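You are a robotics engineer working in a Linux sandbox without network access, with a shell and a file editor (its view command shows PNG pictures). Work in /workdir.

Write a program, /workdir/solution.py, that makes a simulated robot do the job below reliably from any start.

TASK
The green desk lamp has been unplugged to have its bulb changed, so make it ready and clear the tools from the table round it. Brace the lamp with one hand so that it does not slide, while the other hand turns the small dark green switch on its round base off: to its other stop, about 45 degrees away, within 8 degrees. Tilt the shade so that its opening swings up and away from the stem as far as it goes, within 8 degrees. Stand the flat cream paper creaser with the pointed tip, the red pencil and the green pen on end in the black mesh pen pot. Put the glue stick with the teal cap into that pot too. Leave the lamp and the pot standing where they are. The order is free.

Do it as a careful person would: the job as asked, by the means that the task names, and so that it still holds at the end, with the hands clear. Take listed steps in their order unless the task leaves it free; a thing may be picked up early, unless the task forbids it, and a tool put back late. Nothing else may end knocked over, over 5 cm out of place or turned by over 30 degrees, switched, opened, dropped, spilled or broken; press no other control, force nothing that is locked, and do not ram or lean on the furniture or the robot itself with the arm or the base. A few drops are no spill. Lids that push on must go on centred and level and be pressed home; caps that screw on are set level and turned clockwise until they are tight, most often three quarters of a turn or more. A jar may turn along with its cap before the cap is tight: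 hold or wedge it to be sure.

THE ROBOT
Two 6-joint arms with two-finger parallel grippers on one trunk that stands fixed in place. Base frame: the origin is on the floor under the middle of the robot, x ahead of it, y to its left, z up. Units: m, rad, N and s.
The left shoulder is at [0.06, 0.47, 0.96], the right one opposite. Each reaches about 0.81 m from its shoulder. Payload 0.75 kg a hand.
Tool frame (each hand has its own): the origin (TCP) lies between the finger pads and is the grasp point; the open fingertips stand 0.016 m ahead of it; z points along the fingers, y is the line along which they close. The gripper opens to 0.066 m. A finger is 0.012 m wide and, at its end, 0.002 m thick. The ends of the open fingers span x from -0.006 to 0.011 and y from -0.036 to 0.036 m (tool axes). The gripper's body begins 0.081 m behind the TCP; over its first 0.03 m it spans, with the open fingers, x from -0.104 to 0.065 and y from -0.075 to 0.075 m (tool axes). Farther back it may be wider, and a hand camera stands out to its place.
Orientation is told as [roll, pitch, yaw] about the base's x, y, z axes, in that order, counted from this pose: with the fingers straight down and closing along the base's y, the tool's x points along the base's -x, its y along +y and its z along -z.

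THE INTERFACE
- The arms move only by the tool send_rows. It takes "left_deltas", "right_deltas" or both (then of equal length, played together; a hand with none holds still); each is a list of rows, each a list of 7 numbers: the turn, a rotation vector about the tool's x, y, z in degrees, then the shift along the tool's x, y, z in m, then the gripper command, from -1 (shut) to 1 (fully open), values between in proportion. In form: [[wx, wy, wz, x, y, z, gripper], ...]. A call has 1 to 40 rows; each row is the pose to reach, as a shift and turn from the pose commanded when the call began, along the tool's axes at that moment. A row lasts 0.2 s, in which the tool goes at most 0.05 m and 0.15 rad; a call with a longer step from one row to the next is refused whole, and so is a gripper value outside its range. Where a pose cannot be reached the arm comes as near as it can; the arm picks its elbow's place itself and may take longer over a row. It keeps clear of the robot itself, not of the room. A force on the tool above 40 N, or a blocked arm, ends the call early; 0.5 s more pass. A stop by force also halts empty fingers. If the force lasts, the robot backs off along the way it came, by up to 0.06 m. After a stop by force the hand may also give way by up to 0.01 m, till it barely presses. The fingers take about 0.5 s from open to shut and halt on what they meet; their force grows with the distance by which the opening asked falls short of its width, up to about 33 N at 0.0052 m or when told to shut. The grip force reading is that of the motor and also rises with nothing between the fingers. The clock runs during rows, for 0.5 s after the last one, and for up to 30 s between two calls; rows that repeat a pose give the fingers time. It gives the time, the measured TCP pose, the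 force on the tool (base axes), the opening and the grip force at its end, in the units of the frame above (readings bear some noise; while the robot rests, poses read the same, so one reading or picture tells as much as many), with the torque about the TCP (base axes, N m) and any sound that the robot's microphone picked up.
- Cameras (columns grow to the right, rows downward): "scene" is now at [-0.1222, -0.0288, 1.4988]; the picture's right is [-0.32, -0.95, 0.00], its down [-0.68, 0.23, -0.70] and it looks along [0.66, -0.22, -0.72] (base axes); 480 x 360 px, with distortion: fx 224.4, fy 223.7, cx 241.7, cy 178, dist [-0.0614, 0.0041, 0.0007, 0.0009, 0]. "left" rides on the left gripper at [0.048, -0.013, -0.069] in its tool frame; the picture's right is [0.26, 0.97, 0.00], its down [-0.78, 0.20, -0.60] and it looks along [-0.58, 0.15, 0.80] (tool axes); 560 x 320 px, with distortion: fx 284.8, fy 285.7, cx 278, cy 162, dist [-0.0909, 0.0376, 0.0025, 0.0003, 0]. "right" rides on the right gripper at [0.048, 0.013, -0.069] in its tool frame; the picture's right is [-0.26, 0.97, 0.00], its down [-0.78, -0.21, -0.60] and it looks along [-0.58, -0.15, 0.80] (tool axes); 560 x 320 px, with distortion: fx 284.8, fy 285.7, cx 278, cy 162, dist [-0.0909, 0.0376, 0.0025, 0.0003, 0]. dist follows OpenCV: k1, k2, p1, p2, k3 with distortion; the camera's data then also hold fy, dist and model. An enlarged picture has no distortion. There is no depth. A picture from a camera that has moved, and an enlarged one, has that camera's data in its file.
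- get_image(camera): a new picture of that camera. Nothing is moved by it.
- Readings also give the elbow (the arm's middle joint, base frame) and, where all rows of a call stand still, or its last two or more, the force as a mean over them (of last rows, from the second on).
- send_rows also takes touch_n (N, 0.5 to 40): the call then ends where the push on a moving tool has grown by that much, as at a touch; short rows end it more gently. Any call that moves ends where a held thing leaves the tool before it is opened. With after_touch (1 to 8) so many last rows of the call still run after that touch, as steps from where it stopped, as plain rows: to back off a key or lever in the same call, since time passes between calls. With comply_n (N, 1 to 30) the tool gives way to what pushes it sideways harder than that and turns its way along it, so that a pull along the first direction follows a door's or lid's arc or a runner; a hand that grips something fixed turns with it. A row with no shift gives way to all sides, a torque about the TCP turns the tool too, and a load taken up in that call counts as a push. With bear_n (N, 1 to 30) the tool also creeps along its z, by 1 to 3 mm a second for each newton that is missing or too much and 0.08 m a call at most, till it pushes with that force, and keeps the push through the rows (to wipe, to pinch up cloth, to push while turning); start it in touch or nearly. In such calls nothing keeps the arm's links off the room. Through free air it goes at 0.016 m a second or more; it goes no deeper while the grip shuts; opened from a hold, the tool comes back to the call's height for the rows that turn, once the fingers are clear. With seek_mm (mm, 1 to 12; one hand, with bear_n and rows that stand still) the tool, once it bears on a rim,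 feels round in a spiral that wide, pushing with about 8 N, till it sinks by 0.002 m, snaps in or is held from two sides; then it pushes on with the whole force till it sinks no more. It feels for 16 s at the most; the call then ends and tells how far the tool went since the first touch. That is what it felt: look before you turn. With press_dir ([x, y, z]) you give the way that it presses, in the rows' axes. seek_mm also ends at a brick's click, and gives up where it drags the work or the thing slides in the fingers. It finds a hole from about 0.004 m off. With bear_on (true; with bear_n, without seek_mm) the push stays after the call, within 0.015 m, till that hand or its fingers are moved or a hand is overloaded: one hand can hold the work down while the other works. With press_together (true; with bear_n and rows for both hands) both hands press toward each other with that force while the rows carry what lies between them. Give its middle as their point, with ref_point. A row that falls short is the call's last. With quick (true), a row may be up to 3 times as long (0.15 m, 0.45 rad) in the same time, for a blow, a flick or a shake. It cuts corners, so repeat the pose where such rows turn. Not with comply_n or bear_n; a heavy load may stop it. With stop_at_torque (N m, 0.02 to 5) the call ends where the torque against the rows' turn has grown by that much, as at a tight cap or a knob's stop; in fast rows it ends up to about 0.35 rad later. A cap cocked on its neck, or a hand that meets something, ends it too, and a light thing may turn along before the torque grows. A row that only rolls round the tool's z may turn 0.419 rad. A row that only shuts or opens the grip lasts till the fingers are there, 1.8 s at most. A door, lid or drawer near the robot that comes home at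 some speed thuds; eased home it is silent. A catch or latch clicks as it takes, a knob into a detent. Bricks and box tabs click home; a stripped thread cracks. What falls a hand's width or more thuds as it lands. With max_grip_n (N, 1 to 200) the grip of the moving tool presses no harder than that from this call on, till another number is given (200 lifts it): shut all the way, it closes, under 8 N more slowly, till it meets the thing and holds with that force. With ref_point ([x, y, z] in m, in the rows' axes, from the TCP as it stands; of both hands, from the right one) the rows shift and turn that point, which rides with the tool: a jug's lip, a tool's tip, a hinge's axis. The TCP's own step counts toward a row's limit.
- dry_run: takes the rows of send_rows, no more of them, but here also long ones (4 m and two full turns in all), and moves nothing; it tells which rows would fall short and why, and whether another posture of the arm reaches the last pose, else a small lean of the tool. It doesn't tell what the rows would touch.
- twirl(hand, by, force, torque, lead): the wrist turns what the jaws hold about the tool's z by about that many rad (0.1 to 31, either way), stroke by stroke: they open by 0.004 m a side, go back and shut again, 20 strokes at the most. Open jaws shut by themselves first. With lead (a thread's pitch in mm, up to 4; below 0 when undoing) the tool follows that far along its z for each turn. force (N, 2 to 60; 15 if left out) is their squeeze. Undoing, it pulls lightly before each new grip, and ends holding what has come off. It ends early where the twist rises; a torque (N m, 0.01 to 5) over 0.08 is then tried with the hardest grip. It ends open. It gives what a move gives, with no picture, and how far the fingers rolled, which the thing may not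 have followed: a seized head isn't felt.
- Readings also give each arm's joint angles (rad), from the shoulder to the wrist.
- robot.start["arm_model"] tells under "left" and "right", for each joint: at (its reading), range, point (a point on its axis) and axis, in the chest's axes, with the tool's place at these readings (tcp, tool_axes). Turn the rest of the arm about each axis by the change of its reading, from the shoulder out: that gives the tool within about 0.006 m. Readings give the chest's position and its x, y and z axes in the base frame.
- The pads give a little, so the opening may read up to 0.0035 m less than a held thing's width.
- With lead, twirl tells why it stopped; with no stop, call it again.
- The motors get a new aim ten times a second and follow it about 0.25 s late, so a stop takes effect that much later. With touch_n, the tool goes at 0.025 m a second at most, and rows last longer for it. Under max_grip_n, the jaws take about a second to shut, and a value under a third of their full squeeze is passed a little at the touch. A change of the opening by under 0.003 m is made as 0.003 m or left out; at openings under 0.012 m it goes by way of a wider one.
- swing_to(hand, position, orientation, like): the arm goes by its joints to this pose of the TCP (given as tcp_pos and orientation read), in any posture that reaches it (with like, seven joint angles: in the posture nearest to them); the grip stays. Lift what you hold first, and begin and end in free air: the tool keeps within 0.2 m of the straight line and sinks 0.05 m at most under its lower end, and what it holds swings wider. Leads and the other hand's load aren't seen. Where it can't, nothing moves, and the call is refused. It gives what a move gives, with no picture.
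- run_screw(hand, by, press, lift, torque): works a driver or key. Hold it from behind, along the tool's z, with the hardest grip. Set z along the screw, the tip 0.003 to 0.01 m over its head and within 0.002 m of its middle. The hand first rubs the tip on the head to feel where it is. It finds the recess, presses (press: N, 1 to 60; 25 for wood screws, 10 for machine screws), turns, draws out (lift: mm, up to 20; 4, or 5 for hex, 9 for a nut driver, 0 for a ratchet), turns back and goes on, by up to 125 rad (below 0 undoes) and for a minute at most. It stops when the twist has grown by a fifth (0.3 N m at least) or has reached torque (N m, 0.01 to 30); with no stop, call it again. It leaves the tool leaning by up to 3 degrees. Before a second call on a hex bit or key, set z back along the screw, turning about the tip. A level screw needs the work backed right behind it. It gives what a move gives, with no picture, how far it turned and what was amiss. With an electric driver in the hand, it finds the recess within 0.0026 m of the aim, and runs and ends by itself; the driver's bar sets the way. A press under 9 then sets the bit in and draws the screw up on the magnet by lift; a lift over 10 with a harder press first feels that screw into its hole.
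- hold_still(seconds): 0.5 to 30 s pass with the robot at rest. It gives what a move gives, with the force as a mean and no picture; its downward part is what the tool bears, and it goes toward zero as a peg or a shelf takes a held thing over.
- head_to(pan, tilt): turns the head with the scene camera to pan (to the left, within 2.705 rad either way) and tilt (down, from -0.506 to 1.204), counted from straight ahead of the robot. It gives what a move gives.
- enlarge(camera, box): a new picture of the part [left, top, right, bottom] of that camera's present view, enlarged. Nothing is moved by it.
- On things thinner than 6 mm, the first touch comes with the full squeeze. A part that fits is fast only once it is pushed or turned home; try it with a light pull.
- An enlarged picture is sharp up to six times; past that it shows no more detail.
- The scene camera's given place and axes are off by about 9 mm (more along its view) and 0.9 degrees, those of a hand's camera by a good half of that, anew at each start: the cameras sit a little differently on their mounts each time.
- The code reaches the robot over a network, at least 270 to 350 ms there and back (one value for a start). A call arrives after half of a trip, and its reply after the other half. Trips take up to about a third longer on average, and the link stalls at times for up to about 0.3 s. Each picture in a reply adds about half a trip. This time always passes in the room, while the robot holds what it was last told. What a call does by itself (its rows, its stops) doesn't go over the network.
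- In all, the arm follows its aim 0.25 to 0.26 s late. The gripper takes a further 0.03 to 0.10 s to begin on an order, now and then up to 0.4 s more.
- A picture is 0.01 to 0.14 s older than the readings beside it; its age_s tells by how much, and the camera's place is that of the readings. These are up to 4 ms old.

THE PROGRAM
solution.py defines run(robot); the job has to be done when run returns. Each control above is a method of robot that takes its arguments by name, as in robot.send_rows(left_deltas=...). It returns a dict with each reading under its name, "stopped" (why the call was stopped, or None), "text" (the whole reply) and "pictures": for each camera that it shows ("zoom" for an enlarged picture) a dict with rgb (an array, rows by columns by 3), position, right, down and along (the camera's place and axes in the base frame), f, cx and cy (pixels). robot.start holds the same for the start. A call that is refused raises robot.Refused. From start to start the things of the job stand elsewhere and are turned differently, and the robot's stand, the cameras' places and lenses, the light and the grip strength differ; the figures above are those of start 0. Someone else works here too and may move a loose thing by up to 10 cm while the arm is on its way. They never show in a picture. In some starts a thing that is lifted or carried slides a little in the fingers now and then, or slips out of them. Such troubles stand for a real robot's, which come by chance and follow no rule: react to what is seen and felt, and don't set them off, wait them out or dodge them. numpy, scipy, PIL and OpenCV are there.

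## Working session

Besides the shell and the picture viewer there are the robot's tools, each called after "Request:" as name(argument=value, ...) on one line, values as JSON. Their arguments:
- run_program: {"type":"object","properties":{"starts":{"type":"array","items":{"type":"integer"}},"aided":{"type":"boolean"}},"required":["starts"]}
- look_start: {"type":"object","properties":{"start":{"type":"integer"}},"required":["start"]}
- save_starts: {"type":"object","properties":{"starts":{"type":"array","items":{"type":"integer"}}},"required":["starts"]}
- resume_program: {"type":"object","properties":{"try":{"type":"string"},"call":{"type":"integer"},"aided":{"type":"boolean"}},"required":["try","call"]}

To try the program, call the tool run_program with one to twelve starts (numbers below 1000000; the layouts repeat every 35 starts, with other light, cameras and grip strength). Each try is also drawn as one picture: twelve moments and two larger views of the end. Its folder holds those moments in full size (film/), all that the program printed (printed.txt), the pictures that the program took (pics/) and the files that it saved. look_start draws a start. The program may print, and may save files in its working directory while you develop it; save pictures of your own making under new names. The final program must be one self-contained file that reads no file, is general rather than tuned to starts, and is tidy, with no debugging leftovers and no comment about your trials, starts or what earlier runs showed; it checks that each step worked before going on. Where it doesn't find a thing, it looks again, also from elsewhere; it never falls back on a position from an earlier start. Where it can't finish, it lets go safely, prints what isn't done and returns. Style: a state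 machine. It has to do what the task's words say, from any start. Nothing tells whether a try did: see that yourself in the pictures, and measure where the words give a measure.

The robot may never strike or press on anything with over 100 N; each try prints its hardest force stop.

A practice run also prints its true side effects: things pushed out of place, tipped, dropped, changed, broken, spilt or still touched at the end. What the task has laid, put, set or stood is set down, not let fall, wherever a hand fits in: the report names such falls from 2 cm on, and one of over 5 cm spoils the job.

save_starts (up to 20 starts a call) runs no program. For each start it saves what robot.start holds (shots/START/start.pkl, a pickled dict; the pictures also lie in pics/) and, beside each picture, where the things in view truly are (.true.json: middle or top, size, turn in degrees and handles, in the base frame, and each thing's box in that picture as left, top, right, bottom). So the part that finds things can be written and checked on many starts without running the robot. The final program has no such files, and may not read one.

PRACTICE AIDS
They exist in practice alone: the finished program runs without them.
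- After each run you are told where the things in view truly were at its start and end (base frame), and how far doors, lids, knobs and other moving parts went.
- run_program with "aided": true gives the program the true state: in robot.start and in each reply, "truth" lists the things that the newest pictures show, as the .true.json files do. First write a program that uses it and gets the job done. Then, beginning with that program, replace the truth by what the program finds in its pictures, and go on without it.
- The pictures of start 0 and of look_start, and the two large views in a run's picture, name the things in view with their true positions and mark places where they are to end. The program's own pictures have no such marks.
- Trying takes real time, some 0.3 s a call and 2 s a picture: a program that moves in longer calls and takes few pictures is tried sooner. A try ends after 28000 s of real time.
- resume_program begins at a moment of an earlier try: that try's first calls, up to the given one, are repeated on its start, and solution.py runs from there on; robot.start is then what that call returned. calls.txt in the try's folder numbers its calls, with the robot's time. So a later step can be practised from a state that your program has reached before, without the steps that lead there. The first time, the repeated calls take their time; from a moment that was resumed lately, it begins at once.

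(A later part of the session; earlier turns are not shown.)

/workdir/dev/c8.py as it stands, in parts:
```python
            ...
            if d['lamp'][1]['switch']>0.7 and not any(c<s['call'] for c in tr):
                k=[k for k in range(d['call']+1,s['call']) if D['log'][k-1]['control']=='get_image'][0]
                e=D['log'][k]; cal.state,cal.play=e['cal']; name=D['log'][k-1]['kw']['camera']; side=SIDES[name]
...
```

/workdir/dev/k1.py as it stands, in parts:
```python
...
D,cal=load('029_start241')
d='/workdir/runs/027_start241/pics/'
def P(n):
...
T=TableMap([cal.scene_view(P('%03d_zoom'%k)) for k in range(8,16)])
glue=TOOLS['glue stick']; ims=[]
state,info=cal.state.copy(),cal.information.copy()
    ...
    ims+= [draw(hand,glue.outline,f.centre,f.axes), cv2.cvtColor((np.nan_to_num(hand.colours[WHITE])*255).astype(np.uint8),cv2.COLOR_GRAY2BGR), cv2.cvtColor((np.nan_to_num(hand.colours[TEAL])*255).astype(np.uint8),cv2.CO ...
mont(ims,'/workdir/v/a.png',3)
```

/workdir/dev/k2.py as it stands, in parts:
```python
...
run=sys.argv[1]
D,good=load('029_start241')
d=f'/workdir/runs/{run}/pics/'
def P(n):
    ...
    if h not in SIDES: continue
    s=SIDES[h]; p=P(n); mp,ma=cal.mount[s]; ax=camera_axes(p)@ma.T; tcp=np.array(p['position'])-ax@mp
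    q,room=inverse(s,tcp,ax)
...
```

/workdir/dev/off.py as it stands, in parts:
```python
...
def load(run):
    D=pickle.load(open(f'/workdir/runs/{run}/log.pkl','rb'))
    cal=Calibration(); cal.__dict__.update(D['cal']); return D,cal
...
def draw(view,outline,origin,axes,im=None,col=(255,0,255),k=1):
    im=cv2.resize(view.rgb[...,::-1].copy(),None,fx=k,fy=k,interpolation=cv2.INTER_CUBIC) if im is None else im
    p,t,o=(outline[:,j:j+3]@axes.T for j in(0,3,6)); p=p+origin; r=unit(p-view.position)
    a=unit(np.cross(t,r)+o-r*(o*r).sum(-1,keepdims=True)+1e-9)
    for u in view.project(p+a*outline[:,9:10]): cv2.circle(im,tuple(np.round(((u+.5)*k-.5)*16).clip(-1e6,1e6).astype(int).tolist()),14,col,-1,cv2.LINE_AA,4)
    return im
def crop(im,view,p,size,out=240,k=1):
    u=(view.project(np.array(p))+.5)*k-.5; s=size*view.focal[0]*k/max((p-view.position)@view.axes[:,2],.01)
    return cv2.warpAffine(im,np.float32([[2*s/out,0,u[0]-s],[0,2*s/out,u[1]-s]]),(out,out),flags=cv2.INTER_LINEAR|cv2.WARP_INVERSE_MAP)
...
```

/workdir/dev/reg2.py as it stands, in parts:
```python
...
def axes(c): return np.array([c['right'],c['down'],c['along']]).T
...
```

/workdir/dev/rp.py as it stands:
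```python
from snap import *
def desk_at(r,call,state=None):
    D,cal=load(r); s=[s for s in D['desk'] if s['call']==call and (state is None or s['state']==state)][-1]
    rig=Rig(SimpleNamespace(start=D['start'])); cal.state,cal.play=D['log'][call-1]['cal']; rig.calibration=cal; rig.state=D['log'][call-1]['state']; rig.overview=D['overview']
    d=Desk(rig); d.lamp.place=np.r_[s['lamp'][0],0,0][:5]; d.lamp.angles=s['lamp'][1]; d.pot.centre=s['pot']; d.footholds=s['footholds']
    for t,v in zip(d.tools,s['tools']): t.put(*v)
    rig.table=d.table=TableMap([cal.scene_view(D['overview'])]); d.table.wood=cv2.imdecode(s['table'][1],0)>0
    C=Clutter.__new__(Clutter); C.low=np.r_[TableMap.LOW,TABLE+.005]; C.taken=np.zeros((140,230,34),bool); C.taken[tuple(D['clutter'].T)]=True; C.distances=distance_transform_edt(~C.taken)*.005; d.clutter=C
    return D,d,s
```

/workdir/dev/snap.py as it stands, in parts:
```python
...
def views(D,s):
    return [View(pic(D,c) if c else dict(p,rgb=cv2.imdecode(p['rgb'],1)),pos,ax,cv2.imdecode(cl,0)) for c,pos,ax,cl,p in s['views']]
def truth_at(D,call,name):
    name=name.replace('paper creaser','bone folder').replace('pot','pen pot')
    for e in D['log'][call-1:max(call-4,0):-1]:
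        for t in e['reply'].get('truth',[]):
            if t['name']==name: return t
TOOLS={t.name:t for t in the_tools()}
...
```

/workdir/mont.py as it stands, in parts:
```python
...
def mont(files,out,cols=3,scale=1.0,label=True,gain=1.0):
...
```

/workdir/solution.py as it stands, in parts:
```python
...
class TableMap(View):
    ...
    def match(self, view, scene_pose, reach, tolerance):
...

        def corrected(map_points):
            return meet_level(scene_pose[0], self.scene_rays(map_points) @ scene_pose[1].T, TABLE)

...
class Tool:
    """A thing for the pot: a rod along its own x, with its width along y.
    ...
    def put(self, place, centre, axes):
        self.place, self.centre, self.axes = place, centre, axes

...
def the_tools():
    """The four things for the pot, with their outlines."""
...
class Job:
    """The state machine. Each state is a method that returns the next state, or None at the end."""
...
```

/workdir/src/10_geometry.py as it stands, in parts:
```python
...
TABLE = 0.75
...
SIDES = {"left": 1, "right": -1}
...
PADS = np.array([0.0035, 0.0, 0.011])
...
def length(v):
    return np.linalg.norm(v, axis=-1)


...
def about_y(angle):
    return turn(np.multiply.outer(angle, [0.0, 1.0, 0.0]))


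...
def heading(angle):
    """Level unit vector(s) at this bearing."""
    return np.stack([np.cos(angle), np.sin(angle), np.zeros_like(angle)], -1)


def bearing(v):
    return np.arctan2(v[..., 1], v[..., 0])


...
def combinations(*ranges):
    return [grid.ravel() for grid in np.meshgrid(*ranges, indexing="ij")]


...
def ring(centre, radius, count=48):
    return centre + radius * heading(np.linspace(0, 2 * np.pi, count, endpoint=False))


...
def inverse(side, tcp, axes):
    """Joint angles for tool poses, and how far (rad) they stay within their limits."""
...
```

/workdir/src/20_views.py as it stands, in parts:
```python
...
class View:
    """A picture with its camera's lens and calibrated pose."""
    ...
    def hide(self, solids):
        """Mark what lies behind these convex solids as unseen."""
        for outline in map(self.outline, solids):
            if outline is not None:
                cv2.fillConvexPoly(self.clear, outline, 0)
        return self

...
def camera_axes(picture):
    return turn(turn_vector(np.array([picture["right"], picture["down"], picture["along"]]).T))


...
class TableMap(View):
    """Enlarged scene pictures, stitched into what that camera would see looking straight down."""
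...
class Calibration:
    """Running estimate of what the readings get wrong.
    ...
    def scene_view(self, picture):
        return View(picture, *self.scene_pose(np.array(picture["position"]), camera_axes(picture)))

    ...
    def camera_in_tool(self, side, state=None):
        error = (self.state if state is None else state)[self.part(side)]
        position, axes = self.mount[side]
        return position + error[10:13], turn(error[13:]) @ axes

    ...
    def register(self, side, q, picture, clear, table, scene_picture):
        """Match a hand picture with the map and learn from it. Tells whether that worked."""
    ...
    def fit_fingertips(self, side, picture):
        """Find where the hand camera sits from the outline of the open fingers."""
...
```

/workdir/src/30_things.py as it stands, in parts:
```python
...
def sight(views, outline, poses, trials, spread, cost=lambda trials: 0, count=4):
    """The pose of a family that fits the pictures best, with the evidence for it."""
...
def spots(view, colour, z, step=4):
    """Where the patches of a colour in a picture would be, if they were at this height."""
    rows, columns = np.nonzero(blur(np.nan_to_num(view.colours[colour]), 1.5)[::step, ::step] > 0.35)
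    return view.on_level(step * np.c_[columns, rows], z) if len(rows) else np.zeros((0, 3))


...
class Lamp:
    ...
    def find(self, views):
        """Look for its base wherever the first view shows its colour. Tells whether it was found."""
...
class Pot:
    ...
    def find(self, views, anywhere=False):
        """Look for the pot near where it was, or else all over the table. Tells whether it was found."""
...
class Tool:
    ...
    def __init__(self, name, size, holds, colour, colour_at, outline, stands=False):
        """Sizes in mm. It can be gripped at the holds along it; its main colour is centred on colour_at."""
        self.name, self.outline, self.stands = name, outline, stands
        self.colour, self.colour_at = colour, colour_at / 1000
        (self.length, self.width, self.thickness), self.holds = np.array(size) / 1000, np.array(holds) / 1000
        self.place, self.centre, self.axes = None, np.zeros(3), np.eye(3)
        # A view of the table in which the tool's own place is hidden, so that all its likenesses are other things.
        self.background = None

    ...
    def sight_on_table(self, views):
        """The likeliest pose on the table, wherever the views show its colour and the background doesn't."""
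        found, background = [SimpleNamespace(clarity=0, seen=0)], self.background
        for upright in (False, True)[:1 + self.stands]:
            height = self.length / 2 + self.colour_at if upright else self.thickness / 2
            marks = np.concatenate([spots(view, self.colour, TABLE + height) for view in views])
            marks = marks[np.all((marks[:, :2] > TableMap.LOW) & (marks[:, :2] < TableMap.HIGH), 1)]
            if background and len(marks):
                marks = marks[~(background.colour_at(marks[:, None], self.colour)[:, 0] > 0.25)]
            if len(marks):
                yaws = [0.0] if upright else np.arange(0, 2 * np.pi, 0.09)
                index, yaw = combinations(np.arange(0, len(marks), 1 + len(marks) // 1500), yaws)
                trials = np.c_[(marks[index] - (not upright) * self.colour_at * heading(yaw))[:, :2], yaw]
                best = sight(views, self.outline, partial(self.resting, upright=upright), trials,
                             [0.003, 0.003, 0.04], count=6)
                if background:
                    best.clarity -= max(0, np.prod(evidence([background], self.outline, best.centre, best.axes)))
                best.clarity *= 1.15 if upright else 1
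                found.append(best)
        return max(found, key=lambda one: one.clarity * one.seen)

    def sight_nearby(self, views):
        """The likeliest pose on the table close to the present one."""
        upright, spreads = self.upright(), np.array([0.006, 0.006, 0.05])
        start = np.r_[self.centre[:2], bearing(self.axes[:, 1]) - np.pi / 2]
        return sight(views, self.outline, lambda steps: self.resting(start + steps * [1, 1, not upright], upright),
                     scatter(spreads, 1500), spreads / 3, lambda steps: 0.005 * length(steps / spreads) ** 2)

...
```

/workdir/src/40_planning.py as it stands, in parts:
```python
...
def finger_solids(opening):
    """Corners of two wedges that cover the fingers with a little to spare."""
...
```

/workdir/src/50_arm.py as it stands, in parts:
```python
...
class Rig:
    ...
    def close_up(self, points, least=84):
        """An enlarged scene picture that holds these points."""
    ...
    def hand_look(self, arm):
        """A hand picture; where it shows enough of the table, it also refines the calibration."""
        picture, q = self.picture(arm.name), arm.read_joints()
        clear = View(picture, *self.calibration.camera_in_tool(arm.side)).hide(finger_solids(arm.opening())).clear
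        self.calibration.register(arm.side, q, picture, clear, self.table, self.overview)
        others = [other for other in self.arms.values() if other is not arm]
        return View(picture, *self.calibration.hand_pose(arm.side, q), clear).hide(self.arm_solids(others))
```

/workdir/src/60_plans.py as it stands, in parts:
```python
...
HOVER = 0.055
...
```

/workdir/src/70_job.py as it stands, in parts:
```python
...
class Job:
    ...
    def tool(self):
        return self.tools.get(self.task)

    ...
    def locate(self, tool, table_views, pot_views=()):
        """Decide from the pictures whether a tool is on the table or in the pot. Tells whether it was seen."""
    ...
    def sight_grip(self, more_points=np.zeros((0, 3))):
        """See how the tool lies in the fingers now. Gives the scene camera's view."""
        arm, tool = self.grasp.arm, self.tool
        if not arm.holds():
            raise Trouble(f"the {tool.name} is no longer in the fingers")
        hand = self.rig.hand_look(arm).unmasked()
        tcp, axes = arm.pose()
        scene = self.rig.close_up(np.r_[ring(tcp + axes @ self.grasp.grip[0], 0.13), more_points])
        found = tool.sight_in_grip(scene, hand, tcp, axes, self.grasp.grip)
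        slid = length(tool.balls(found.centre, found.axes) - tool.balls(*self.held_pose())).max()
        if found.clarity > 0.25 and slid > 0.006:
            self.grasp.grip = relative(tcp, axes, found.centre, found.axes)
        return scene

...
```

```bash
cd /workdir/dev && cat > k3.py <<'E'
from rp import *
import json,os
D,good=load('029_start241')
d='/workdir/runs/027_start241/pics/'
def P(n):
    p=json.load(open(d+n+'.json')); p['rgb']=cv2.imread(d+n+'.png')[...,::-1].copy(); return p
names=sorted(f[:-4] for f in os.listdir(d) if f.endswith('png') and not f.startswith('000'))
cal=Calibration(); cal.mount=good.mount; ov=P(names[0])
T=TableMap([cal.scene_view(P(n)) for n in names[1:11]])
done=set(); glue=TOOLS['glue stick']; ims=[]; H=[]
def both(V):
    out=[]
    for upright in (False,True):
        height=glue.length/2+glue.colour_at if upright else glue.thickness/2
        marks=np.concatenate([spots(v,glue.colour,TABLE+height) for v in V]); marks=marks[length(marks[:,:2]-[.42,-.22])<.12]
        yaws=[0.0] if upright else np.arange(0,2*np.pi,0.09)
        index,yaw=combinations(np.arange(0,len(marks),1+len(marks)//1500),yaws)
        trials=np.c_[(marks[index]-(not upright)*glue.colour_at*heading(yaw))[:,:2],yaw]
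        out.append(sight(V,glue.outline,partial(glue.resting,upright=upright),trials,[.003,.003,.04],count=6))
    return out
for n in names:
    if int(n[:3])>92: break
    h=n[4:]
    if n[:3] in('054','068','079','090'):
        k=names.index(n); M=TableMap([cal.scene_view(P(m)) for m in names[k:k+2]])
        a,b=both([M]); f=glue.sight_on_table([M])
        print(n,'lying c%.2f'%a.clarity,a.centre,'standing c%.2f'%b.clarity,b.centre,'chosen c%.2f'%f.clarity,f.centre,f.axes[:,0])
        ims+=[crop(draw(M,glue.outline,x.centre,x.axes,k=3),M,b.centre,.1,400,3) for x in (a,b)]
    if h not in SIDES: continue
    s=SIDES[h]; p=P(n); mp,ma=cal.mount[s]; ax=camera_axes(p)@ma.T; tcp=np.array(p['position'])-ax@mp
    q,room=inverse(s,tcp,ax)
    if s not in done: cal.fit_fingertips(s,p); done.add(s); continue
    clear=View(p,*cal.camera_in_tool(s)).hide(finger_solids(0.066 if int(n[:3])<55 else .046)).clear
    cal.register(s,q,p,clear,T,ov); print(n,'tcp',tcp,'to',tcp+HOVER*ax[:,2]+ax@PADS)
mont(ims,'/workdir/v/a.png',4)
E
python3 k3.py; cat ../src/40_planning.py | sed -n 1,199p
```

```text
021_left tcp [0.333 0.323 0.962] to [0.312 0.32  0.899]
026_right tcp [ 0.335 -0.325  0.96 ] to [ 0.314 -0.321  0.898]
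035_left tcp [0.447 0.144 0.95 ] to [0.448 0.096 0.905]
040_left tcp [0.264 0.053 0.953] to [0.314 0.049 0.91 ]
046_right tcp [ 0.424 -0.121  0.946] to [ 0.431 -0.089  0.889]
050_right tcp [ 0.328 -0.087  0.957] to [ 0.364 -0.079  0.903]
054_zoom lying c0.70 [ 0.419 -0.223  0.762] standing c0.60 [ 0.394 -0.212  0.798] chosen c0.70 [ 0.419 -0.223  0.762] [ 0.925 -0.381  0.   ]
062_right tcp [ 0.467 -0.25   0.824] to [ 0.453 -0.248  0.76 ]
068_zoom lying c0.70 [ 0.418 -0.221  0.762] standing c0.65 [ 0.393 -0.211  0.798] chosen c0.74 [ 0.393 -0.211  0.798] [0. 0. 1.]
074_right tcp [ 0.466 -0.248  0.826] to [ 0.452 -0.246  0.761]
079_zoom lying c0.70 [ 0.418 -0.221  0.762] standing c0.59 [ 0.394 -0.21   0.798] chosen c0.70 [ 0.418 -0.221  0.762] [ 0.925 -0.381  0.   ]
085_right tcp [ 0.468 -0.249  0.825] to [ 0.455 -0.247  0.761]
090_zoom lying c0.70 [ 0.418 -0.221  0.762] standing c0.59 [ 0.393 -0.21   0.798] chosen c0.70 [ 0.418 -0.221  0.762] [ 0.925 -0.381  0.   ]


# ---------------------------------------------------------------- keeping clear

# No way may have less than the least gap. One that runs into a doubt counts as having a gap between the two.
LEAST_GAP, DOUBT_GAP = 0.002, 0.003
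PLATFORM_FRONT, PLATFORM_TOP = 0.17, 0.835


def finger_balls(opening):
    """Balls (x, y, z, radius in tool axes) that fill the two fingers."""
    rows = ((14, 2, (0.5, 6.5)), (7, 3, (-2, 8)), (-1, 4.5, (-4, 9.5)), (-11, 6.5, (-6, 11)),
            (-23, 9, (-9, 12)), (-36, 11, (-13, 15)), (-51, 12, (-19, 0, 19)), (-68, 12, (-11, 11)))
    one = np.array([(x, r, z, r) for z, r, xs in rows for x in xs]) / 1000 + [0, opening / 2, 0, 0]
    return np.r_[one, one * [1, -1, 1, 1]]


def finger_solids(opening):
    """Corners of two wedges that cover the fingers with a little to spare."""
    sections = np.array([(18, -4, 10, 4), (-20, -20, 18, 21), (-58, -35, 33, 28)]) / 1000
    sections = np.concatenate([np.linspace(a, b, 6) for a, b in zip(sections, sections[1:])])
    wedge = np.array([(x, opening / 2 + y, z) for z, back, front, thick in sections for x in (back, front)
                      for y in (-0.0025, thick)])
    return np.array([wedge, wedge * [1, -1, 1]])


def body_balls(side):
    """Balls that cover the rail, the two camera housings and the wrist with a little to spare."""
    rail = [(x, y, -88, 15) for x in (-12, 12) for y in np.linspace(-62, 62, 7)]
    housing = [(x, y, z, 19) for x, z in ((-77, -124), (-102, -113)) for y in (-12, 12)] + [(-48, 0, -130, 16)]
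    camera = [(53, -13 * side, -82, 16), (33, -13 * side, -86, 9)]
    wrist = [(-6, 0, -120, 34), (0, 0, -160, 36), (0, 0, -200, 38)]
    return (np.array(rail + housing + camera + wrist) + [0, 0, 0, 3]) / 1000


def hand_balls(side, opening):
    return np.r_[finger_balls(opening), body_balls(side)]


def arm_balls(side, q, carried):
    """Centres and radii of the balls of a whole arm; carried are those that ride on the tool."""
    tcp, axes, elbow, forearm = forward(side, q)
    hand = tcp[:, None] + carried[:, :3] @ np.swapaxes(axes, 1, 2)
    lower = elbow[:, None] + np.linspace(0, 0.26, 7)[:, None] * forearm[:, None, :, 2]
    upper = elbow[:, None] + np.array([0.2, 0.4, 0.6])[:, None] * (shoulder(side) - elbow)[:, None]
    radii = np.r_[carried[:, 3], [0.05, 0.043, 0.041, 0.045, 0.055, 0.055, 0.047], [0.065] * 3]
    return np.concatenate([hand, lower, upper], 1), radii


def corner_distance(a, b):
    """Signed distance from a square corner, given the distances from its two faces."""
    return np.hypot(np.maximum(a, 0), np.maximum(b, 0)) + np.minimum(np.maximum(a, b), 0)


def cone_distance(start, end, start_radius, end_radius, points):
    """Signed distance of points from a solid cone with flat ends."""
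    size = length(end - start)
    offset = points - start
    along = offset @ ((end - start) / size)
    radial = np.sqrt(np.maximum(np.einsum("...i,...i", offset, offset) - along ** 2, 0))
    flare = (end_radius - start_radius) / size
    side = (radial - start_radius - flare * np.clip(along, 0, size)) / np.hypot(1, flare)
    return corner_distance(side, np.maximum(-along, along - size))


def solids(cones):
    """Distance functions of cones."""
    return [partial(cone_distance, *cone) for cone in cones]


def table_distance(points):
    return points[..., 2] - TABLE


def platform_distance(points):
    return corner_distance(points[..., 0] - PLATFORM_FRONT, points[..., 2] - PLATFORM_TOP)


def balls_distance(centres, radii, points):
    squares = (points ** 2).sum(-1)[..., None] - 2 * points @ centres.T + (centres ** 2).sum(-1)
    return (np.sqrt(np.maximum(squares, 0)) - radii).min(-1)


class Space:
    """The room that one arm has to move in.

    Obstacles, targets and doubts are distance functions. The working balls among the carried
    ones may touch the targets; doubts are kept clear of where that can be done.
    """

    def __init__(self, side, carried, obstacles, targets, doubts, working):
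        self.side, self.carried, self.obstacles, self.targets, self.doubts = side, carried, obstacles, targets, doubts
        self.working = np.flatnonzero(working)

    def clearance(self, q):
        q = np.asarray(q)
        flat = q.reshape(-1, 6)
        gaps = [self.batch(flat[k:k + 400]) for k in range(0, len(flat), 400)]
        return np.concatenate(gaps or [np.zeros(0)]).reshape(q.shape[:-1])

    def batch(self, q):
        centres, radii = arm_balls(self.side, q, self.carried)

        def nearest(distances):
            return np.min([distance(centres) for distance in distances] + [np.ones(centres.shape[:2])], 0) - radii

        target, doubt = nearest(self.targets), nearest(self.doubts)
        target[:, self.working] = 1.0
        hand = len(self.carried)
        own = length(centres[:, :hand] - shoulder(self.side) + 0.04 * UP) - radii[:hand] - 0.11
        doubt = np.maximum(doubt, DOUBT_GAP + 0.02 * doubt)
        things = np.min([nearest(self.obstacles), target, doubt], (0, 2))
        return np.min([things, own.min(-1), wrist_room(self.side, q)], 0)

    def route(self, start, goal, risk=None, margin=0.025):
        """Waypoints from start to goal that keep the margin, or as much of it as the two ends allow."""
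        ends = np.array([start, goal])
        at_ends = self.clearance(ends)

        def passable(a, b):
            q = np.linspace(a, b, 2 + int(travel(a, b) / 0.012))
            needed = np.min([gap - 0.003 + 0.1 * travel(q, end) for gap, end in zip(at_ends, ends)], 0)
            return np.all(self.clearance(q) > np.minimum(margin, needed))

        path = ends if passable(start, goal) else explore(start, goal, passable)
        return improve(path, passable, risk) if risk and travel(start, goal) > 0.08 else path


def explore(start, goal, passable):
    """A passable path, found by growing a tree from each end till the two meet."""
    rng = np.random.default_rng(0)
    trees = [[(start,)], [(goal,)]]
    for attempt in range(1500):
        own, other = trees[attempt % 2], trees[1 - attempt % 2]
        aim = start + rng.uniform() * (goal - start) + rng.normal(size=6) * [0.3, 0.4, 0.4, 0.5, 0.5, 0.5]
        aim = np.clip(aim, JOINT_LOW, JOINT_HIGH)
        branch = min(own, key=lambda path: travel(path[-1], aim))
        aim = branch[-1] + (aim - branch[-1]) * min(1, rng.uniform(0.05, 0.3) / travel(branch[-1], aim))
        if not passable(branch[-1], aim):
            continue
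        own.append(branch + (aim,))
        link = min(other, key=lambda path: travel(path[-1], aim))
        if passable(aim, link[-1]):
            path = list(own[-1] + link[::-1])[::1 - 2 * (attempt % 2)]
            short = [0]
            while short[-1] < len(path) - 1:
                short.append(next(k for k in range(len(path) - 1, short[-1], -1)
                                  if k == short[-1] + 1 or passable(path[short[-1]], path[k])))
            return np.array([path[k] for k in short])
    raise Trouble("there is no clear way for the arm")


def improve(path, passable, risk):
    """Bend a passable path so that it gets shorter and keeps to postures of little risk."""
    def cost(a, b, c):
        return travel([a, b], [b, c]) @ (1 + risk(np.linspace([a, b], [b, c], 7)).mean(0))

    rng = np.random.default_rng(0)
    path = np.insert(path, np.arange(1, len(path)), (path[1:] + path[:-1]) / 2, 0)
    for k in rng.integers(1, len(path) - 1, 250 * (len(path) - 2)):
        before, old, after = path[k - 1:k + 2]
        new = old + rng.uniform(0, 0.4) * ((before + after) / 2 - old) + rng.uniform(0, 0.15) * rng.normal(size=6)
        new = np.clip(new, JOINT_LOW, JOINT_HIGH)
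        better = cost(before, new, after) < cost(before, old, after) - 0.002
        if better and passable(before, new) and passable(new, after):
            path[k] = new
    return path


def travel(a, b):
    """About how far the hand's parts go between two postures."""
    return length((np.asarray(a) - b) * [0.55, 0.55, 0.42, 0.18, 0.22, 0.12])


def solve_line(side, tcps, axes):
    """Joint angles along rows of poses (..., n), and the least room that they leave to the limits."""
    q, room = inverse(side, tcps, np.broadcast_to(axes, tcps.shape + (3,)))
    smooth = np.abs(np.diff(q, axis=-2)).max((-1, -2), initial=0) < 1.0
    return q, np.where(smooth, room.min(-1), -1.0)


def merit(room, gap):
    """How good a way is, from the room to the joints' limits and the gap to the surroundings."""
    good = (room > 0.02) & (gap > LEAST_GAP)
    ease = np.sqrt(ramp(room, 0, 0.3)) + 2 * np.sqrt(ramp(gap, LEAST_GAP, 0.02))
    return np.where(good, ease - 4 * np.sqrt(ramp(gap, DOUBT_GAP, LEAST_GAP)), -np.inf)


def judge(side, tcps, axes, spaces, bonus=0.0, most=1500):
    """Joint angles and merit of many ways, each a few poses (ways, poses, 3) with a space for each pose."""
    q, room = solve_line(side, tcps, axes)
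    hope = merit(room, 1.0) + bonus
    alive = np.argsort(-hope)[:min(most, np.isfinite(hope).sum())]
    gap = np.zeros(len(q))
    gap[alive] = 1.0
    for k, space in reversed(list(enumerate(spaces))):
        gap[alive] = np.minimum(gap[alive], space.clearance(q[alive, k]))
        alive = alive[gap[alive] > LEAST_GAP]
    return q, merit(room, gap) + bonus
```

View /workdir/v/a.png

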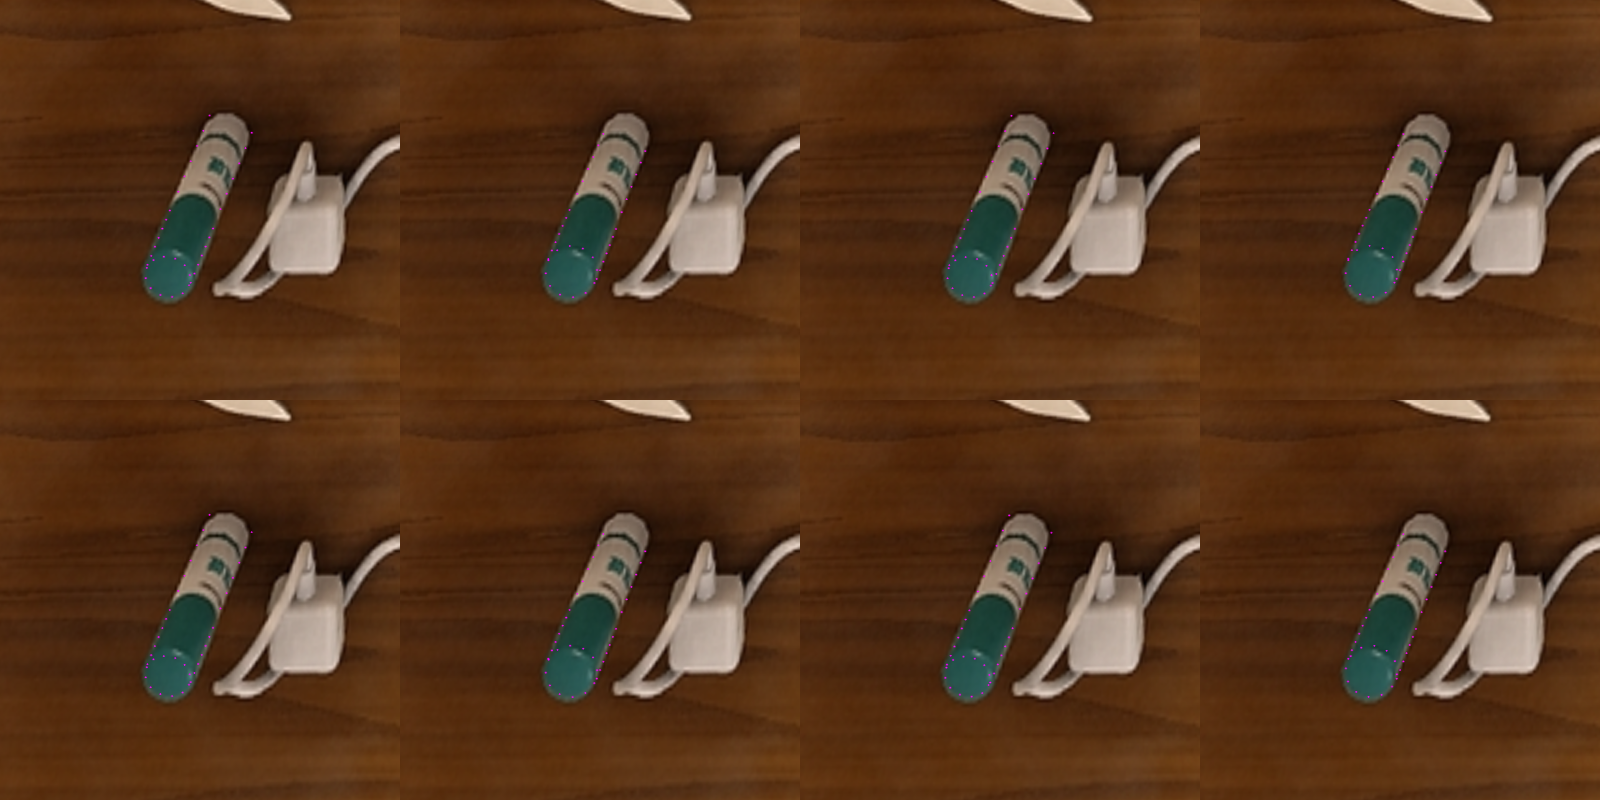

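```bash
cd /workdir/dev && cat > k4.py <<'E'
from rp import *
import json,os
D,cal=load('029_start241')
run='027_start241'
d=f'/workdir/runs/{run}/pics/'
def P(n):
    p=json.load(open(d+n+'.json')); p['rgb']=cv2.imread(d+n+'.png')[...,::-1].copy(); return p
names=sorted(f[:-4] for f in os.listdir(d) if f.endswith('png') and not f.startswith('000'))
calls=[l.split() for l in open(f'/workdir/runs/{run}/calls.txt')]
pc=[(int(c[0]),float(c[1])) for c in calls if c[3] in('get_image','enlarge')]
a,b=P('054_zoom'),P('055_zoom'); pot=Pot(); pot.centre=np.array([.463,.152,.75]); pot.found=True
pen=TOOLS['pen']
for k,n in enumerate(names):
    if not n.endswith('zoom') or int(n[:3])<54: continue
    p=P(n)
    if abs(p['cx']-a['cx'])<12 and abs(p['f']-a['f'])<25 and names[k+1].endswith('zoom'):
        M=TableMap([cal.scene_view(p),cal.scene_view(P(names[k+1]))]); ok=pot.find([M]); f=pen.sight_on_table([M])
        print(n,pc[k],'pot',ok,(1000*pot.centre[:2]).round(),'pen c%.2f'%f.clarity,(1000*f.centre[:2]).round() if f.clarity>.5 else '',np.degrees(bearing(f.axes[:,0])).round() if f.clarity>.5 else '')
p=P('169_left'); mp,ma=cal.mount[1]; ax=camera_axes(p)@ma.T; tcp=np.array(p['position'])-ax@mp; print('hover',tcp,'to',tcp+HOVER*ax[:,2]+ax@PADS, ax[:,0])
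print([(n,c[0]) for n,c in zip(names,pc) if 150<c[0]<300 and not n.endswith('zoom')])
E
python3 k4.py
```

```text
054_zoom (42, 118.7) pot True [461. 156.] pen c0.92 [304. 116.] -160.0
068_zoom (52, 184.1) pot True [461. 156.] pen c0.91 [304. 116.] -160.0
079_zoom (61, 219.9) pot True [461. 156.] pen c0.91 [304. 116.] -160.0
090_zoom (70, 259.4) pot True [461. 156.] pen c0.92 [304. 116.] -160.0
127_zoom (102, 357.2) pot True [462. 156.] pen c0.92 [304. 116.] -160.0
163_zoom (133, 460.0) pot True [462. 156.] pen c0.91 [304. 116.] -160.0
179_zoom (148, 504.2) pot True [462. 156.] pen c0.89 [319.  51.] -142.0
216_zoom (182, 590.9) pot True [461. 156.] pen c0.44  
243_zoom (207, 674.2) pot True [462. 156.] pen c0.45  
281_zoom (242, 775.8) pot True [461. 156.] pen c0.25  
288_zoom (249, 795.4) pot True [461. 156.] pen c0.25  
309_zoom (269, 848.8) pot True [461. 156.] pen c0.26  
344_zoom (302, 933.6) pot True [461. 156.] pen c0.25  
355_zoom (312, 974.3) pot True [461. 156.] pen c0.26  
379_zoom (335, 1044.0) pot True [461. 156.] pen c0.22  
416_zoom (370, 1153.8) pot True [457. 143.] pen c0.53 [490. 152.] -29.0
hover [0.256 0.091 0.818] to [0.262 0.091 0.752] [0.949 0.312 0.031]
[('186_left', 154), ('194_left', 162), ('198_left', 165), ('203_left', 170), ('206_left', 173), ('214_left', 180), ('223_right', 188), ('231_right', 196), ('236_right', 200), ('250_left', 213), ('256_left', 219), ('261_left', 223), ('264_left', 226), ('268_left', 230), ('271_left', 233), ('278_left', 240), ('286_left', 247), ('293_left', 254), ('295_left', 256), ('298_left', 258), ('302_right', 262), ('304_right', 264), ('306_right', 266), ('315_left', 274), ('321_left', 280), ('325_left', 284), ('331_left', 290), ('335_left', 293)]
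```

```bash
cd /workdir && python3 - <<'E'
def sub(f,a,b):
    s=open(f).read(); assert s.count(a)==1,(f,a,s.count(a)); open(f,'w').write(s.replace(a,b))
sub('src/30_things.py','''        self.place, self.centre, self.axes = None, np.zeros(3), np.eye(3)
''','''        self.place, self.centre, self.axes = None, np.zeros(3), about_y(-np.pi / 2) if stands else np.eye(3)
''')
sub('src/30_things.py','''        """The likeliest pose on the table, wherever the views show its colour and the background doesn't."""
        found, background = [SimpleNamespace(clarity=0, seen=0)], self.background
''','''        """The likeliest pose on the table, wherever the views show its colour and the background doesn't.

        From one side a thing that stands looks like one that lies along the line of sight,
        so the posture that it last had counts for more.
        """
        found, background = [SimpleNamespace(clarity=0, seen=0, weight=0)], self.background
''')
sub('src/30_things.py','''                best.clarity *= 1.15 if upright else 1
                found.append(best)
        return max(found, key=lambda one: one.clarity * one.seen)
''','''                best.clarity *= 1.15 if upright else 1
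                best.weight = 1.2 if upright == self.upright() else 1
                found.append(best)
        return max(found, key=lambda one: one.clarity * one.seen * one.weight)
''')
sub('src/70_job.py','''        hand = self.rig.hand_look(arm)
        found = tool.sight_nearby([hand, hand, self.rig.close_up(ring(tool.centre, 0.13))])
        if found.clarity < 0.45:
            tool.place = None
''','''        hand, scene = self.rig.hand_look(arm), self.rig.close_up(ring(tool.centre, 0.13))
        found = tool.sight_nearby([hand, hand, scene])
        if found.clarity < 0.45:
            tool.place = None
            # Together the two views tell whether it stands or lies.
            if tool.stands:
                self.locate(tool, [hand, scene])
''')
E
cd dev && cat > k5.py <<'E'
from rp import *
import json,os
from multiprocessing import Pool
glue=TOOLS['glue stick']
def both(V):
    out=[]
    for upright in (False,True):
        height=glue.length/2+glue.colour_at if upright else glue.thickness/2
        marks=np.concatenate([spots(v,glue.colour,TABLE+height) for v in V]); marks=marks[length(marks[:,:2]-both.near[:2])<.12]
        if not len(marks): out.append(0); continue
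        yaws=[0.0] if upright else np.arange(0,2*np.pi,0.09)
        index,yaw=combinations(np.arange(0,len(marks),1+len(marks)//300),yaws)
        trials=np.c_[(marks[index]-(not upright)*glue.colour_at*heading(yaw))[:,:2],yaw]
        f=sight(V,glue.outline,partial(glue.resting,upright=upright),trials,[.003,.003,.04],count=3); out.append(f.clarity*f.seen)
    return out
def job(r):
    try: D,cal=load(r)
    except Exception as e: return []
    res=[]
    for s in D.get('snap',[]):
        if s['kind']=='table' and s['name']=='glue stick' and s['found']['clarity']>.5 and len(s['views'])==1:
            t=truth_at(D,s['call'],'glue stick')
            if not t: continue
            pot=truth_at(D,s['call'],'pot')
            if pot and length(np.array(pot['centre'])[:2]-t['centre'][:2])<.04: continue
            both.near=np.array(t['centre'])
            try: res.append((r,s['call'],t['centre'][2]>.78,*both(views(D,s))))
            except Exception as e: pass
    return res
if __name__=='__main__':
    runs=sorted(p.split('/')[-2] for p in glob.glob('/workdir/runs/0[12]*/log.pkl'))
    R=sum(Pool(os.cpu_count()).map(job,runs),[])
    pickle.dump(R,open('k5.pkl','wb'))
    for st in (True,False):
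        X=sorted([(l/u if u else 9,r,c,l,u) for r,c,s,l,u in R if s==st],reverse=st)
        print('standing' if st else 'lying',len(X)); [print('  ratio %.2f %s #%d lying %.2f standing %.2f'%x) for x in X[:10]]
E
nproc; time timeout 550 python3 k5.py
```

```text
2
standing 163
  ratio 1.28 029_start241 #45 lying 0.70 standing 0.54
  ratio 1.13 022_start136 #45 lying 0.71 standing 0.63
  ratio 1.09 017_start31 #38 lying 0.70 standing 0.65
  ratio 1.06 016_start31 #38 lying 0.70 standing 0.66
  ratio 1.06 014_start16 #17 lying 0.76 standing 0.71
  ratio 1.05 012_start4 #17 lying 0.83 standing 0.79
  ratio 1.05 015_start21 #38 lying 0.70 standing 0.67
  ratio 1.04 015_start19 #17 lying 0.67 standing 0.64
  ratio 1.04 012_start4 #38 lying 0.82 standing 0.79
  ratio 1.04 017_start31 #17 lying 0.70 standing 0.67
lying 19
  ratio 1.24 017_start31 #74 lying 0.51 standing 0.41
  ratio 1.37 017_start31 #301 lying 0.55 standing 0.40
  ratio 1.47 017_start11 #285 lying 0.76 standing 0.51
  ratio 1.85 017_start11 #103 lying 0.73 standing 0.40
  ratio 1.85 017_start11 #190 lying 0.73 standing 0.39
  ratio 1.88 017_start11 #134 lying 0.74 standing 0.39
  ratio 1.89 017_start11 #259 lying 0.75 standing 0.40
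  ratio 1.89 017_start11 #167 lying 0.74 standing 0.39
  ratio 1.92 017_start11 #228 lying 0.73 standing 0.38
  ratio 2.00 017_start15 #57 lying 0.79 standing 0.39
real	0m27.721s
user	0m44.682s
sys	0m6.451s
```

```bash
cd /workdir/dev && cat > k6.py <<'E'
from rp import *
import json,os
from multiprocessing import Pool
def job(r):
    try: D,cal=load(r)
    except Exception as e: return []
    res=[]
    for s in D.get('snap',[]):
        if s['kind']=='near' and s['name']=='glue stick' and s['found']['clarity']>.5:
            V=views(D,s); stands=s['found']['axes'][2,0]>.7
            if stands and hash(r)%3: continue
            g=the_tools()[0]; g.put(None,np.zeros(3),np.eye(3) if stands else about_y(-np.pi/2))
            J=SimpleNamespace(pot=Pot()); J.pot.centre=[x for x in D['desk'] if x['call']<=s['call']][-1]['pot']
            ok=Job.locate(J,g,[V[0],V[-1]])
            res.append((r,s['call'],stands,ok,g.upright()==stands,1000*length(g.centre-s['found']['centre'])))
    return res
if __name__=='__main__':
    runs=sorted(p.split('/')[-2] for p in glob.glob('/workdir/runs/0[12]*/log.pkl') if p.split('/')[-2]>'015')
    R=sum(Pool(2).map(job,runs),[])
    for st in (True,False):
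        X=[x for x in R if x[2]==st]; print('truly standing' if st else 'truly lying',len(X),'corrected',sum(x[3] and x[4] and x[5]<6 for x in X)); [print('  ',x) for x in X if not(x[3] and x[4] and x[5]<6)]
E
time timeout 550 python3 k6.py
cd /workdir && cat src/*.py dev/rec.py > solution.py && cat >> solution.py <<'E'

_sot = Tool.sight_on_table
FORCED = [0]
def _wrong(self, views):
    if self.stands and not FORCED[0]:
        FORCED[0] = 1; self.stands = False; self.axes = np.eye(3)
        try: return _sot(self, views)
        finally: self.stands = True
    return _sot(self, views)
Tool.sight_on_table = _wrong
E
```

```text
truly standing 25 corrected 25
truly lying 8 corrected 8
real	0m21.607s
user	0m37.454s
sys	0m1.286s
```

Request:
run_program(starts=[241,136], aided=true)

```text
start 241: the program ran to its end; ended at 898 s after 303 calls; force stops 0; side effects: none; picture: runs/030_start241/film.png
truly, at the start (base frame, m): green desk lamp middle [0.425, -0.015, 0.939], turned 179.0 degrees; lamp switch middle [0.494, 0.001, 0.79], turned to 45.0 degrees (shut 0.0, open 45.0); lamp shade middle [0.406, 0.023, 1.063], turned to 0.1 degrees (shut -35.0, open 20.0); bone folder middle [0.293, -0.256, 0.752], turned 65.0 degrees; pen pot middle [0.463, 0.152, 0.799], turned 88.0 degrees; pencil middle [0.36, 0.238, 0.754], turned 62.0 degrees; pen middle [0.303, 0.115, 0.755], turned -160.0 degrees; glue stick middle [0.394, -0.216, 0.798], turned -139.0 degrees
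truly, at the end (base frame, m): green desk lamp middle [0.424, -0.015, 0.939], turned 179.0 degrees; lamp switch middle [0.5, 0.009, 0.782], turned to -0.0 degrees (shut 0.0, open 45.0); lamp shade middle [0.407, 0.052, 1.095], turned to -34.7 degrees (shut -35.0, open 20.0); bone folder middle [0.451, 0.153, 0.827], turned 5.0 degrees; pen pot middle [0.463, 0.152, 0.799], turned 88.0 degrees; pencil middle [0.483, 0.14, 0.83], turned -80.0 degrees; pen middle [0.45, 0.151, 0.814], turned -111.0 degrees; glue stick middle [0.462, 0.13, 0.803], turned 164.0 degrees
truly, parts that move: lamp switch turns from 0 (shut) to 45 (open) degrees: 45 at the start, 0 to 45 on the way, -0 at the end; lamp shade turns from -35 (shut) to 20 (open) degrees: 0.1 at the start, -35 to 0.7 on the way, -34.7 at the end
Setback in reach: the glue stick is not where it was.
Setback in reach: the paper creaser is not where it was.
The job is done.

start 136: the program ran to its end; ended at 894 s after 301 calls; force stops 0; side effects: none; picture: runs/030_start136/film.png
truly, at the start (base frame, m): green desk lamp middle [0.425, -0.015, 0.939], turned 179.0 degrees; lamp switch middle [0.494, 0.001, 0.79], turned to 45.0 degrees (shut 0.0, open 45.0); lamp shade middle [0.406, 0.023, 1.063], turned to 0.1 degrees (shut -35.0, open 20.0); bone folder middle [0.293, -0.256, 0.752], turned 65.0 degrees; pen pot middle [0.463, 0.152, 0.799], turned 88.0 degrees; pencil middle [0.36, 0.238, 0.754], turned 62.0 degrees; pen middle [0.303, 0.115, 0.755], turned -160.0 degrees; glue stick middle [0.394, -0.216, 0.798], turned -139.0 degrees
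truly, at the end (base frame, m): green desk lamp middle [0.425, -0.015, 0.939], turned 179.0 degrees; lamp switch middle [0.5, 0.009, 0.782], turned to -0.0 degrees (shut 0.0, open 45.0); lamp shade middle [0.406, 0.052, 1.095], turned to -34.7 degrees (shut -35.0, open 20.0); bone folder middle [0.447, 0.152, 0.831], turned -138.0 degrees; pen pot middle [0.463, 0.152, 0.799], turned 88.0 degrees; pencil middle [0.488, 0.149, 0.833], turned -24.0 degrees; pen middle [0.468, 0.147, 0.813], turned -52.0 degrees; glue stick middle [0.46, 0.128, 0.802], turned 135.0 degrees
truly, parts that move: lamp switch turns from 0 (shut) to 45 (open) degrees: 45 at the start, 0 to 45 on the way, -0 at the end; lamp shade turns from -35 (shut) to 20 (open) degrees: 0.1 at the start, -35 to 0.7 on the way, -34.7 at the end
Setback in reach: the glue stick is not where it was.
The job is done.
```

```bash
cd /workdir && cp dev/final_026.py solution.py && for r in runs/030_*; do echo == $r; grep -E "== (reach|take|recover|brace)|(near|table) glue|!!" $r/notes.txt | sed 's/  */ /g' | cut -c1-150 | head -16; done
```

```text
== runs/030_start136
#45 table glue stick c0.69 s1.00 [422,-222,762] [ 0.93 -0.37 0. ] T[394,-216,798] y-139 t0
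#45 == reach glue stick t119 cpu38 mb338
#49 near glue stick c0.26 s3.00 [421,-222,762] [ 0.93 -0.38 0. ] [0,0,0] T[394,-216,798] y-139 t0
#49 table glue stick c0.78 s2.00 [395,-212,798] [0. 0. 1.] T[394,-216,798] y-139 t0
#49 !! the glue stick is not where it was
#49 == recover glue stick t161 cpu50 mb338
#54 table glue stick c0.81 s1.00 [395,-211,798] [0. 0. 1.] T[394,-216,798] y-139 t0
#54 == reach glue stick t175 cpu53 mb338
#58 near glue stick c0.68 s2.95 [395,-212,798] [0. 0. 1.] [0,0,0] T[394,-216,798] y-139 t0
#58 == take glue stick t192 cpu61 mb338
#76 table glue stick c0.88 s1.00 [266,52,798] [0. 0. 1.] T[267,50,798] y-127 t0
#76 == reach glue stick t240 cpu69 mb338
#81 near glue stick c0.67 s2.18 [264,52,798] [0. 0. 1.] [-2,0,0] T[267,50,798] y-127 t0
#81 == take glue stick t258 cpu71 mb338
#112 table glue stick c0.56 s2.00 [458,132,798] [0. 0. 1.] T[461,129,802] y135 t0
#112 == brace switch t332 cpu88 mb338
== runs/030_start241
#45 table glue stick c0.71 s1.00 [421,-223,762] [ 0.92 -0.38 0. ] T[394,-216,798] y-139 t0
#45 == reach glue stick t112 cpu39 mb356
#49 near glue stick c0.25 s3.00 [422,-222,762] [ 0.92 -0.39 0. ] [1,0,-1] T[394,-216,798] y-139 t0
#49 table glue stick c0.74 s2.00 [396,-212,798] [0. 0. 1.] T[394,-216,798] y-139 t0
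#49 !! the glue stick is not where it was
#49 == recover glue stick t157 cpu52 mb356
#54 table glue stick c0.71 s1.00 [396,-211,798] [0. 0. 1.] T[394,-216,798] y-139 t0
#54 == reach glue stick t170 cpu55 mb356
#58 near glue stick c0.68 s2.95 [397,-212,798] [0. 0. 1.] [1,0,0] T[394,-216,798] y-139 t0
#58 == take glue stick t187 cpu63 mb356
#78 table glue stick c0.85 s1.00 [267,52,798] [ 0. -0. 1.] T[266,50,798] y-128 t0
#78 == reach glue stick t237 cpu72 mb356
#83 near glue stick c0.66 s3.00 [265,51,798] [ 0. -0. 1.] [-1,-1,0] T[266,50,798] y-128 t0
#83 == take glue stick t254 cpu73 mb356
#112 table glue stick c0.54 s2.00 [460,134,798] [0. 0. 1.] T[462,130,802] y164 t0
#112 == brace switch t323 cpu88 mb356
```

```bash
cd /workdir && cat src/*.py > solution.py && cp solution.py dev/final_031.py && diff dev/final_026.py solution.py; python3 -m py_compile solution.py && md5sum solution.py && awk 'length>120' solution.py | wc -l
```

```text
802c802
<         self.place, self.centre, self.axes = None, np.zeros(3), np.eye(3)
---
>         self.place, self.centre, self.axes = None, np.zeros(3), about_y(-np.pi / 2) if stands else np.eye(3)
836,837c836,841
<         """The likeliest pose on the table, wherever the views show its colour and the background doesn't."""
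<         found, background = [SimpleNamespace(clarity=0, seen=0)], self.background
---
>         """The likeliest pose on the table, wherever the views show its colour and the background doesn't.
> 
>         From one side a thing that stands looks like one that lies along the line of sight,
>         so the posture that it last had counts for more.
>         """
>         found, background = [SimpleNamespace(clarity=0, seen=0, weight=0)], self.background
852a857
>                 best.weight = 1.2 if upright == self.upright() else 1
854c859
<         return max(found, key=lambda one: one.clarity * one.seen)
---
>         return max(found, key=lambda one: one.clarity * one.seen * one.weight)
2026,2027c2031,2032
<         hand = self.rig.hand_look(arm)
<         found = tool.sight_nearby([hand, hand, self.rig.close_up(ring(tool.centre, 0.13))])
---
>         hand, scene = self.rig.hand_look(arm), self.rig.close_up(ring(tool.centre, 0.13))
>         found = tool.sight_nearby([hand, hand, scene])
2029a2035,2037
>             # Together the two views tell whether it stands or lies.
>             if tool.stands:
>                 self.locate(tool, [hand, scene])
89c343d011511ec5b559f365d5ff3051  solution.py
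0
```

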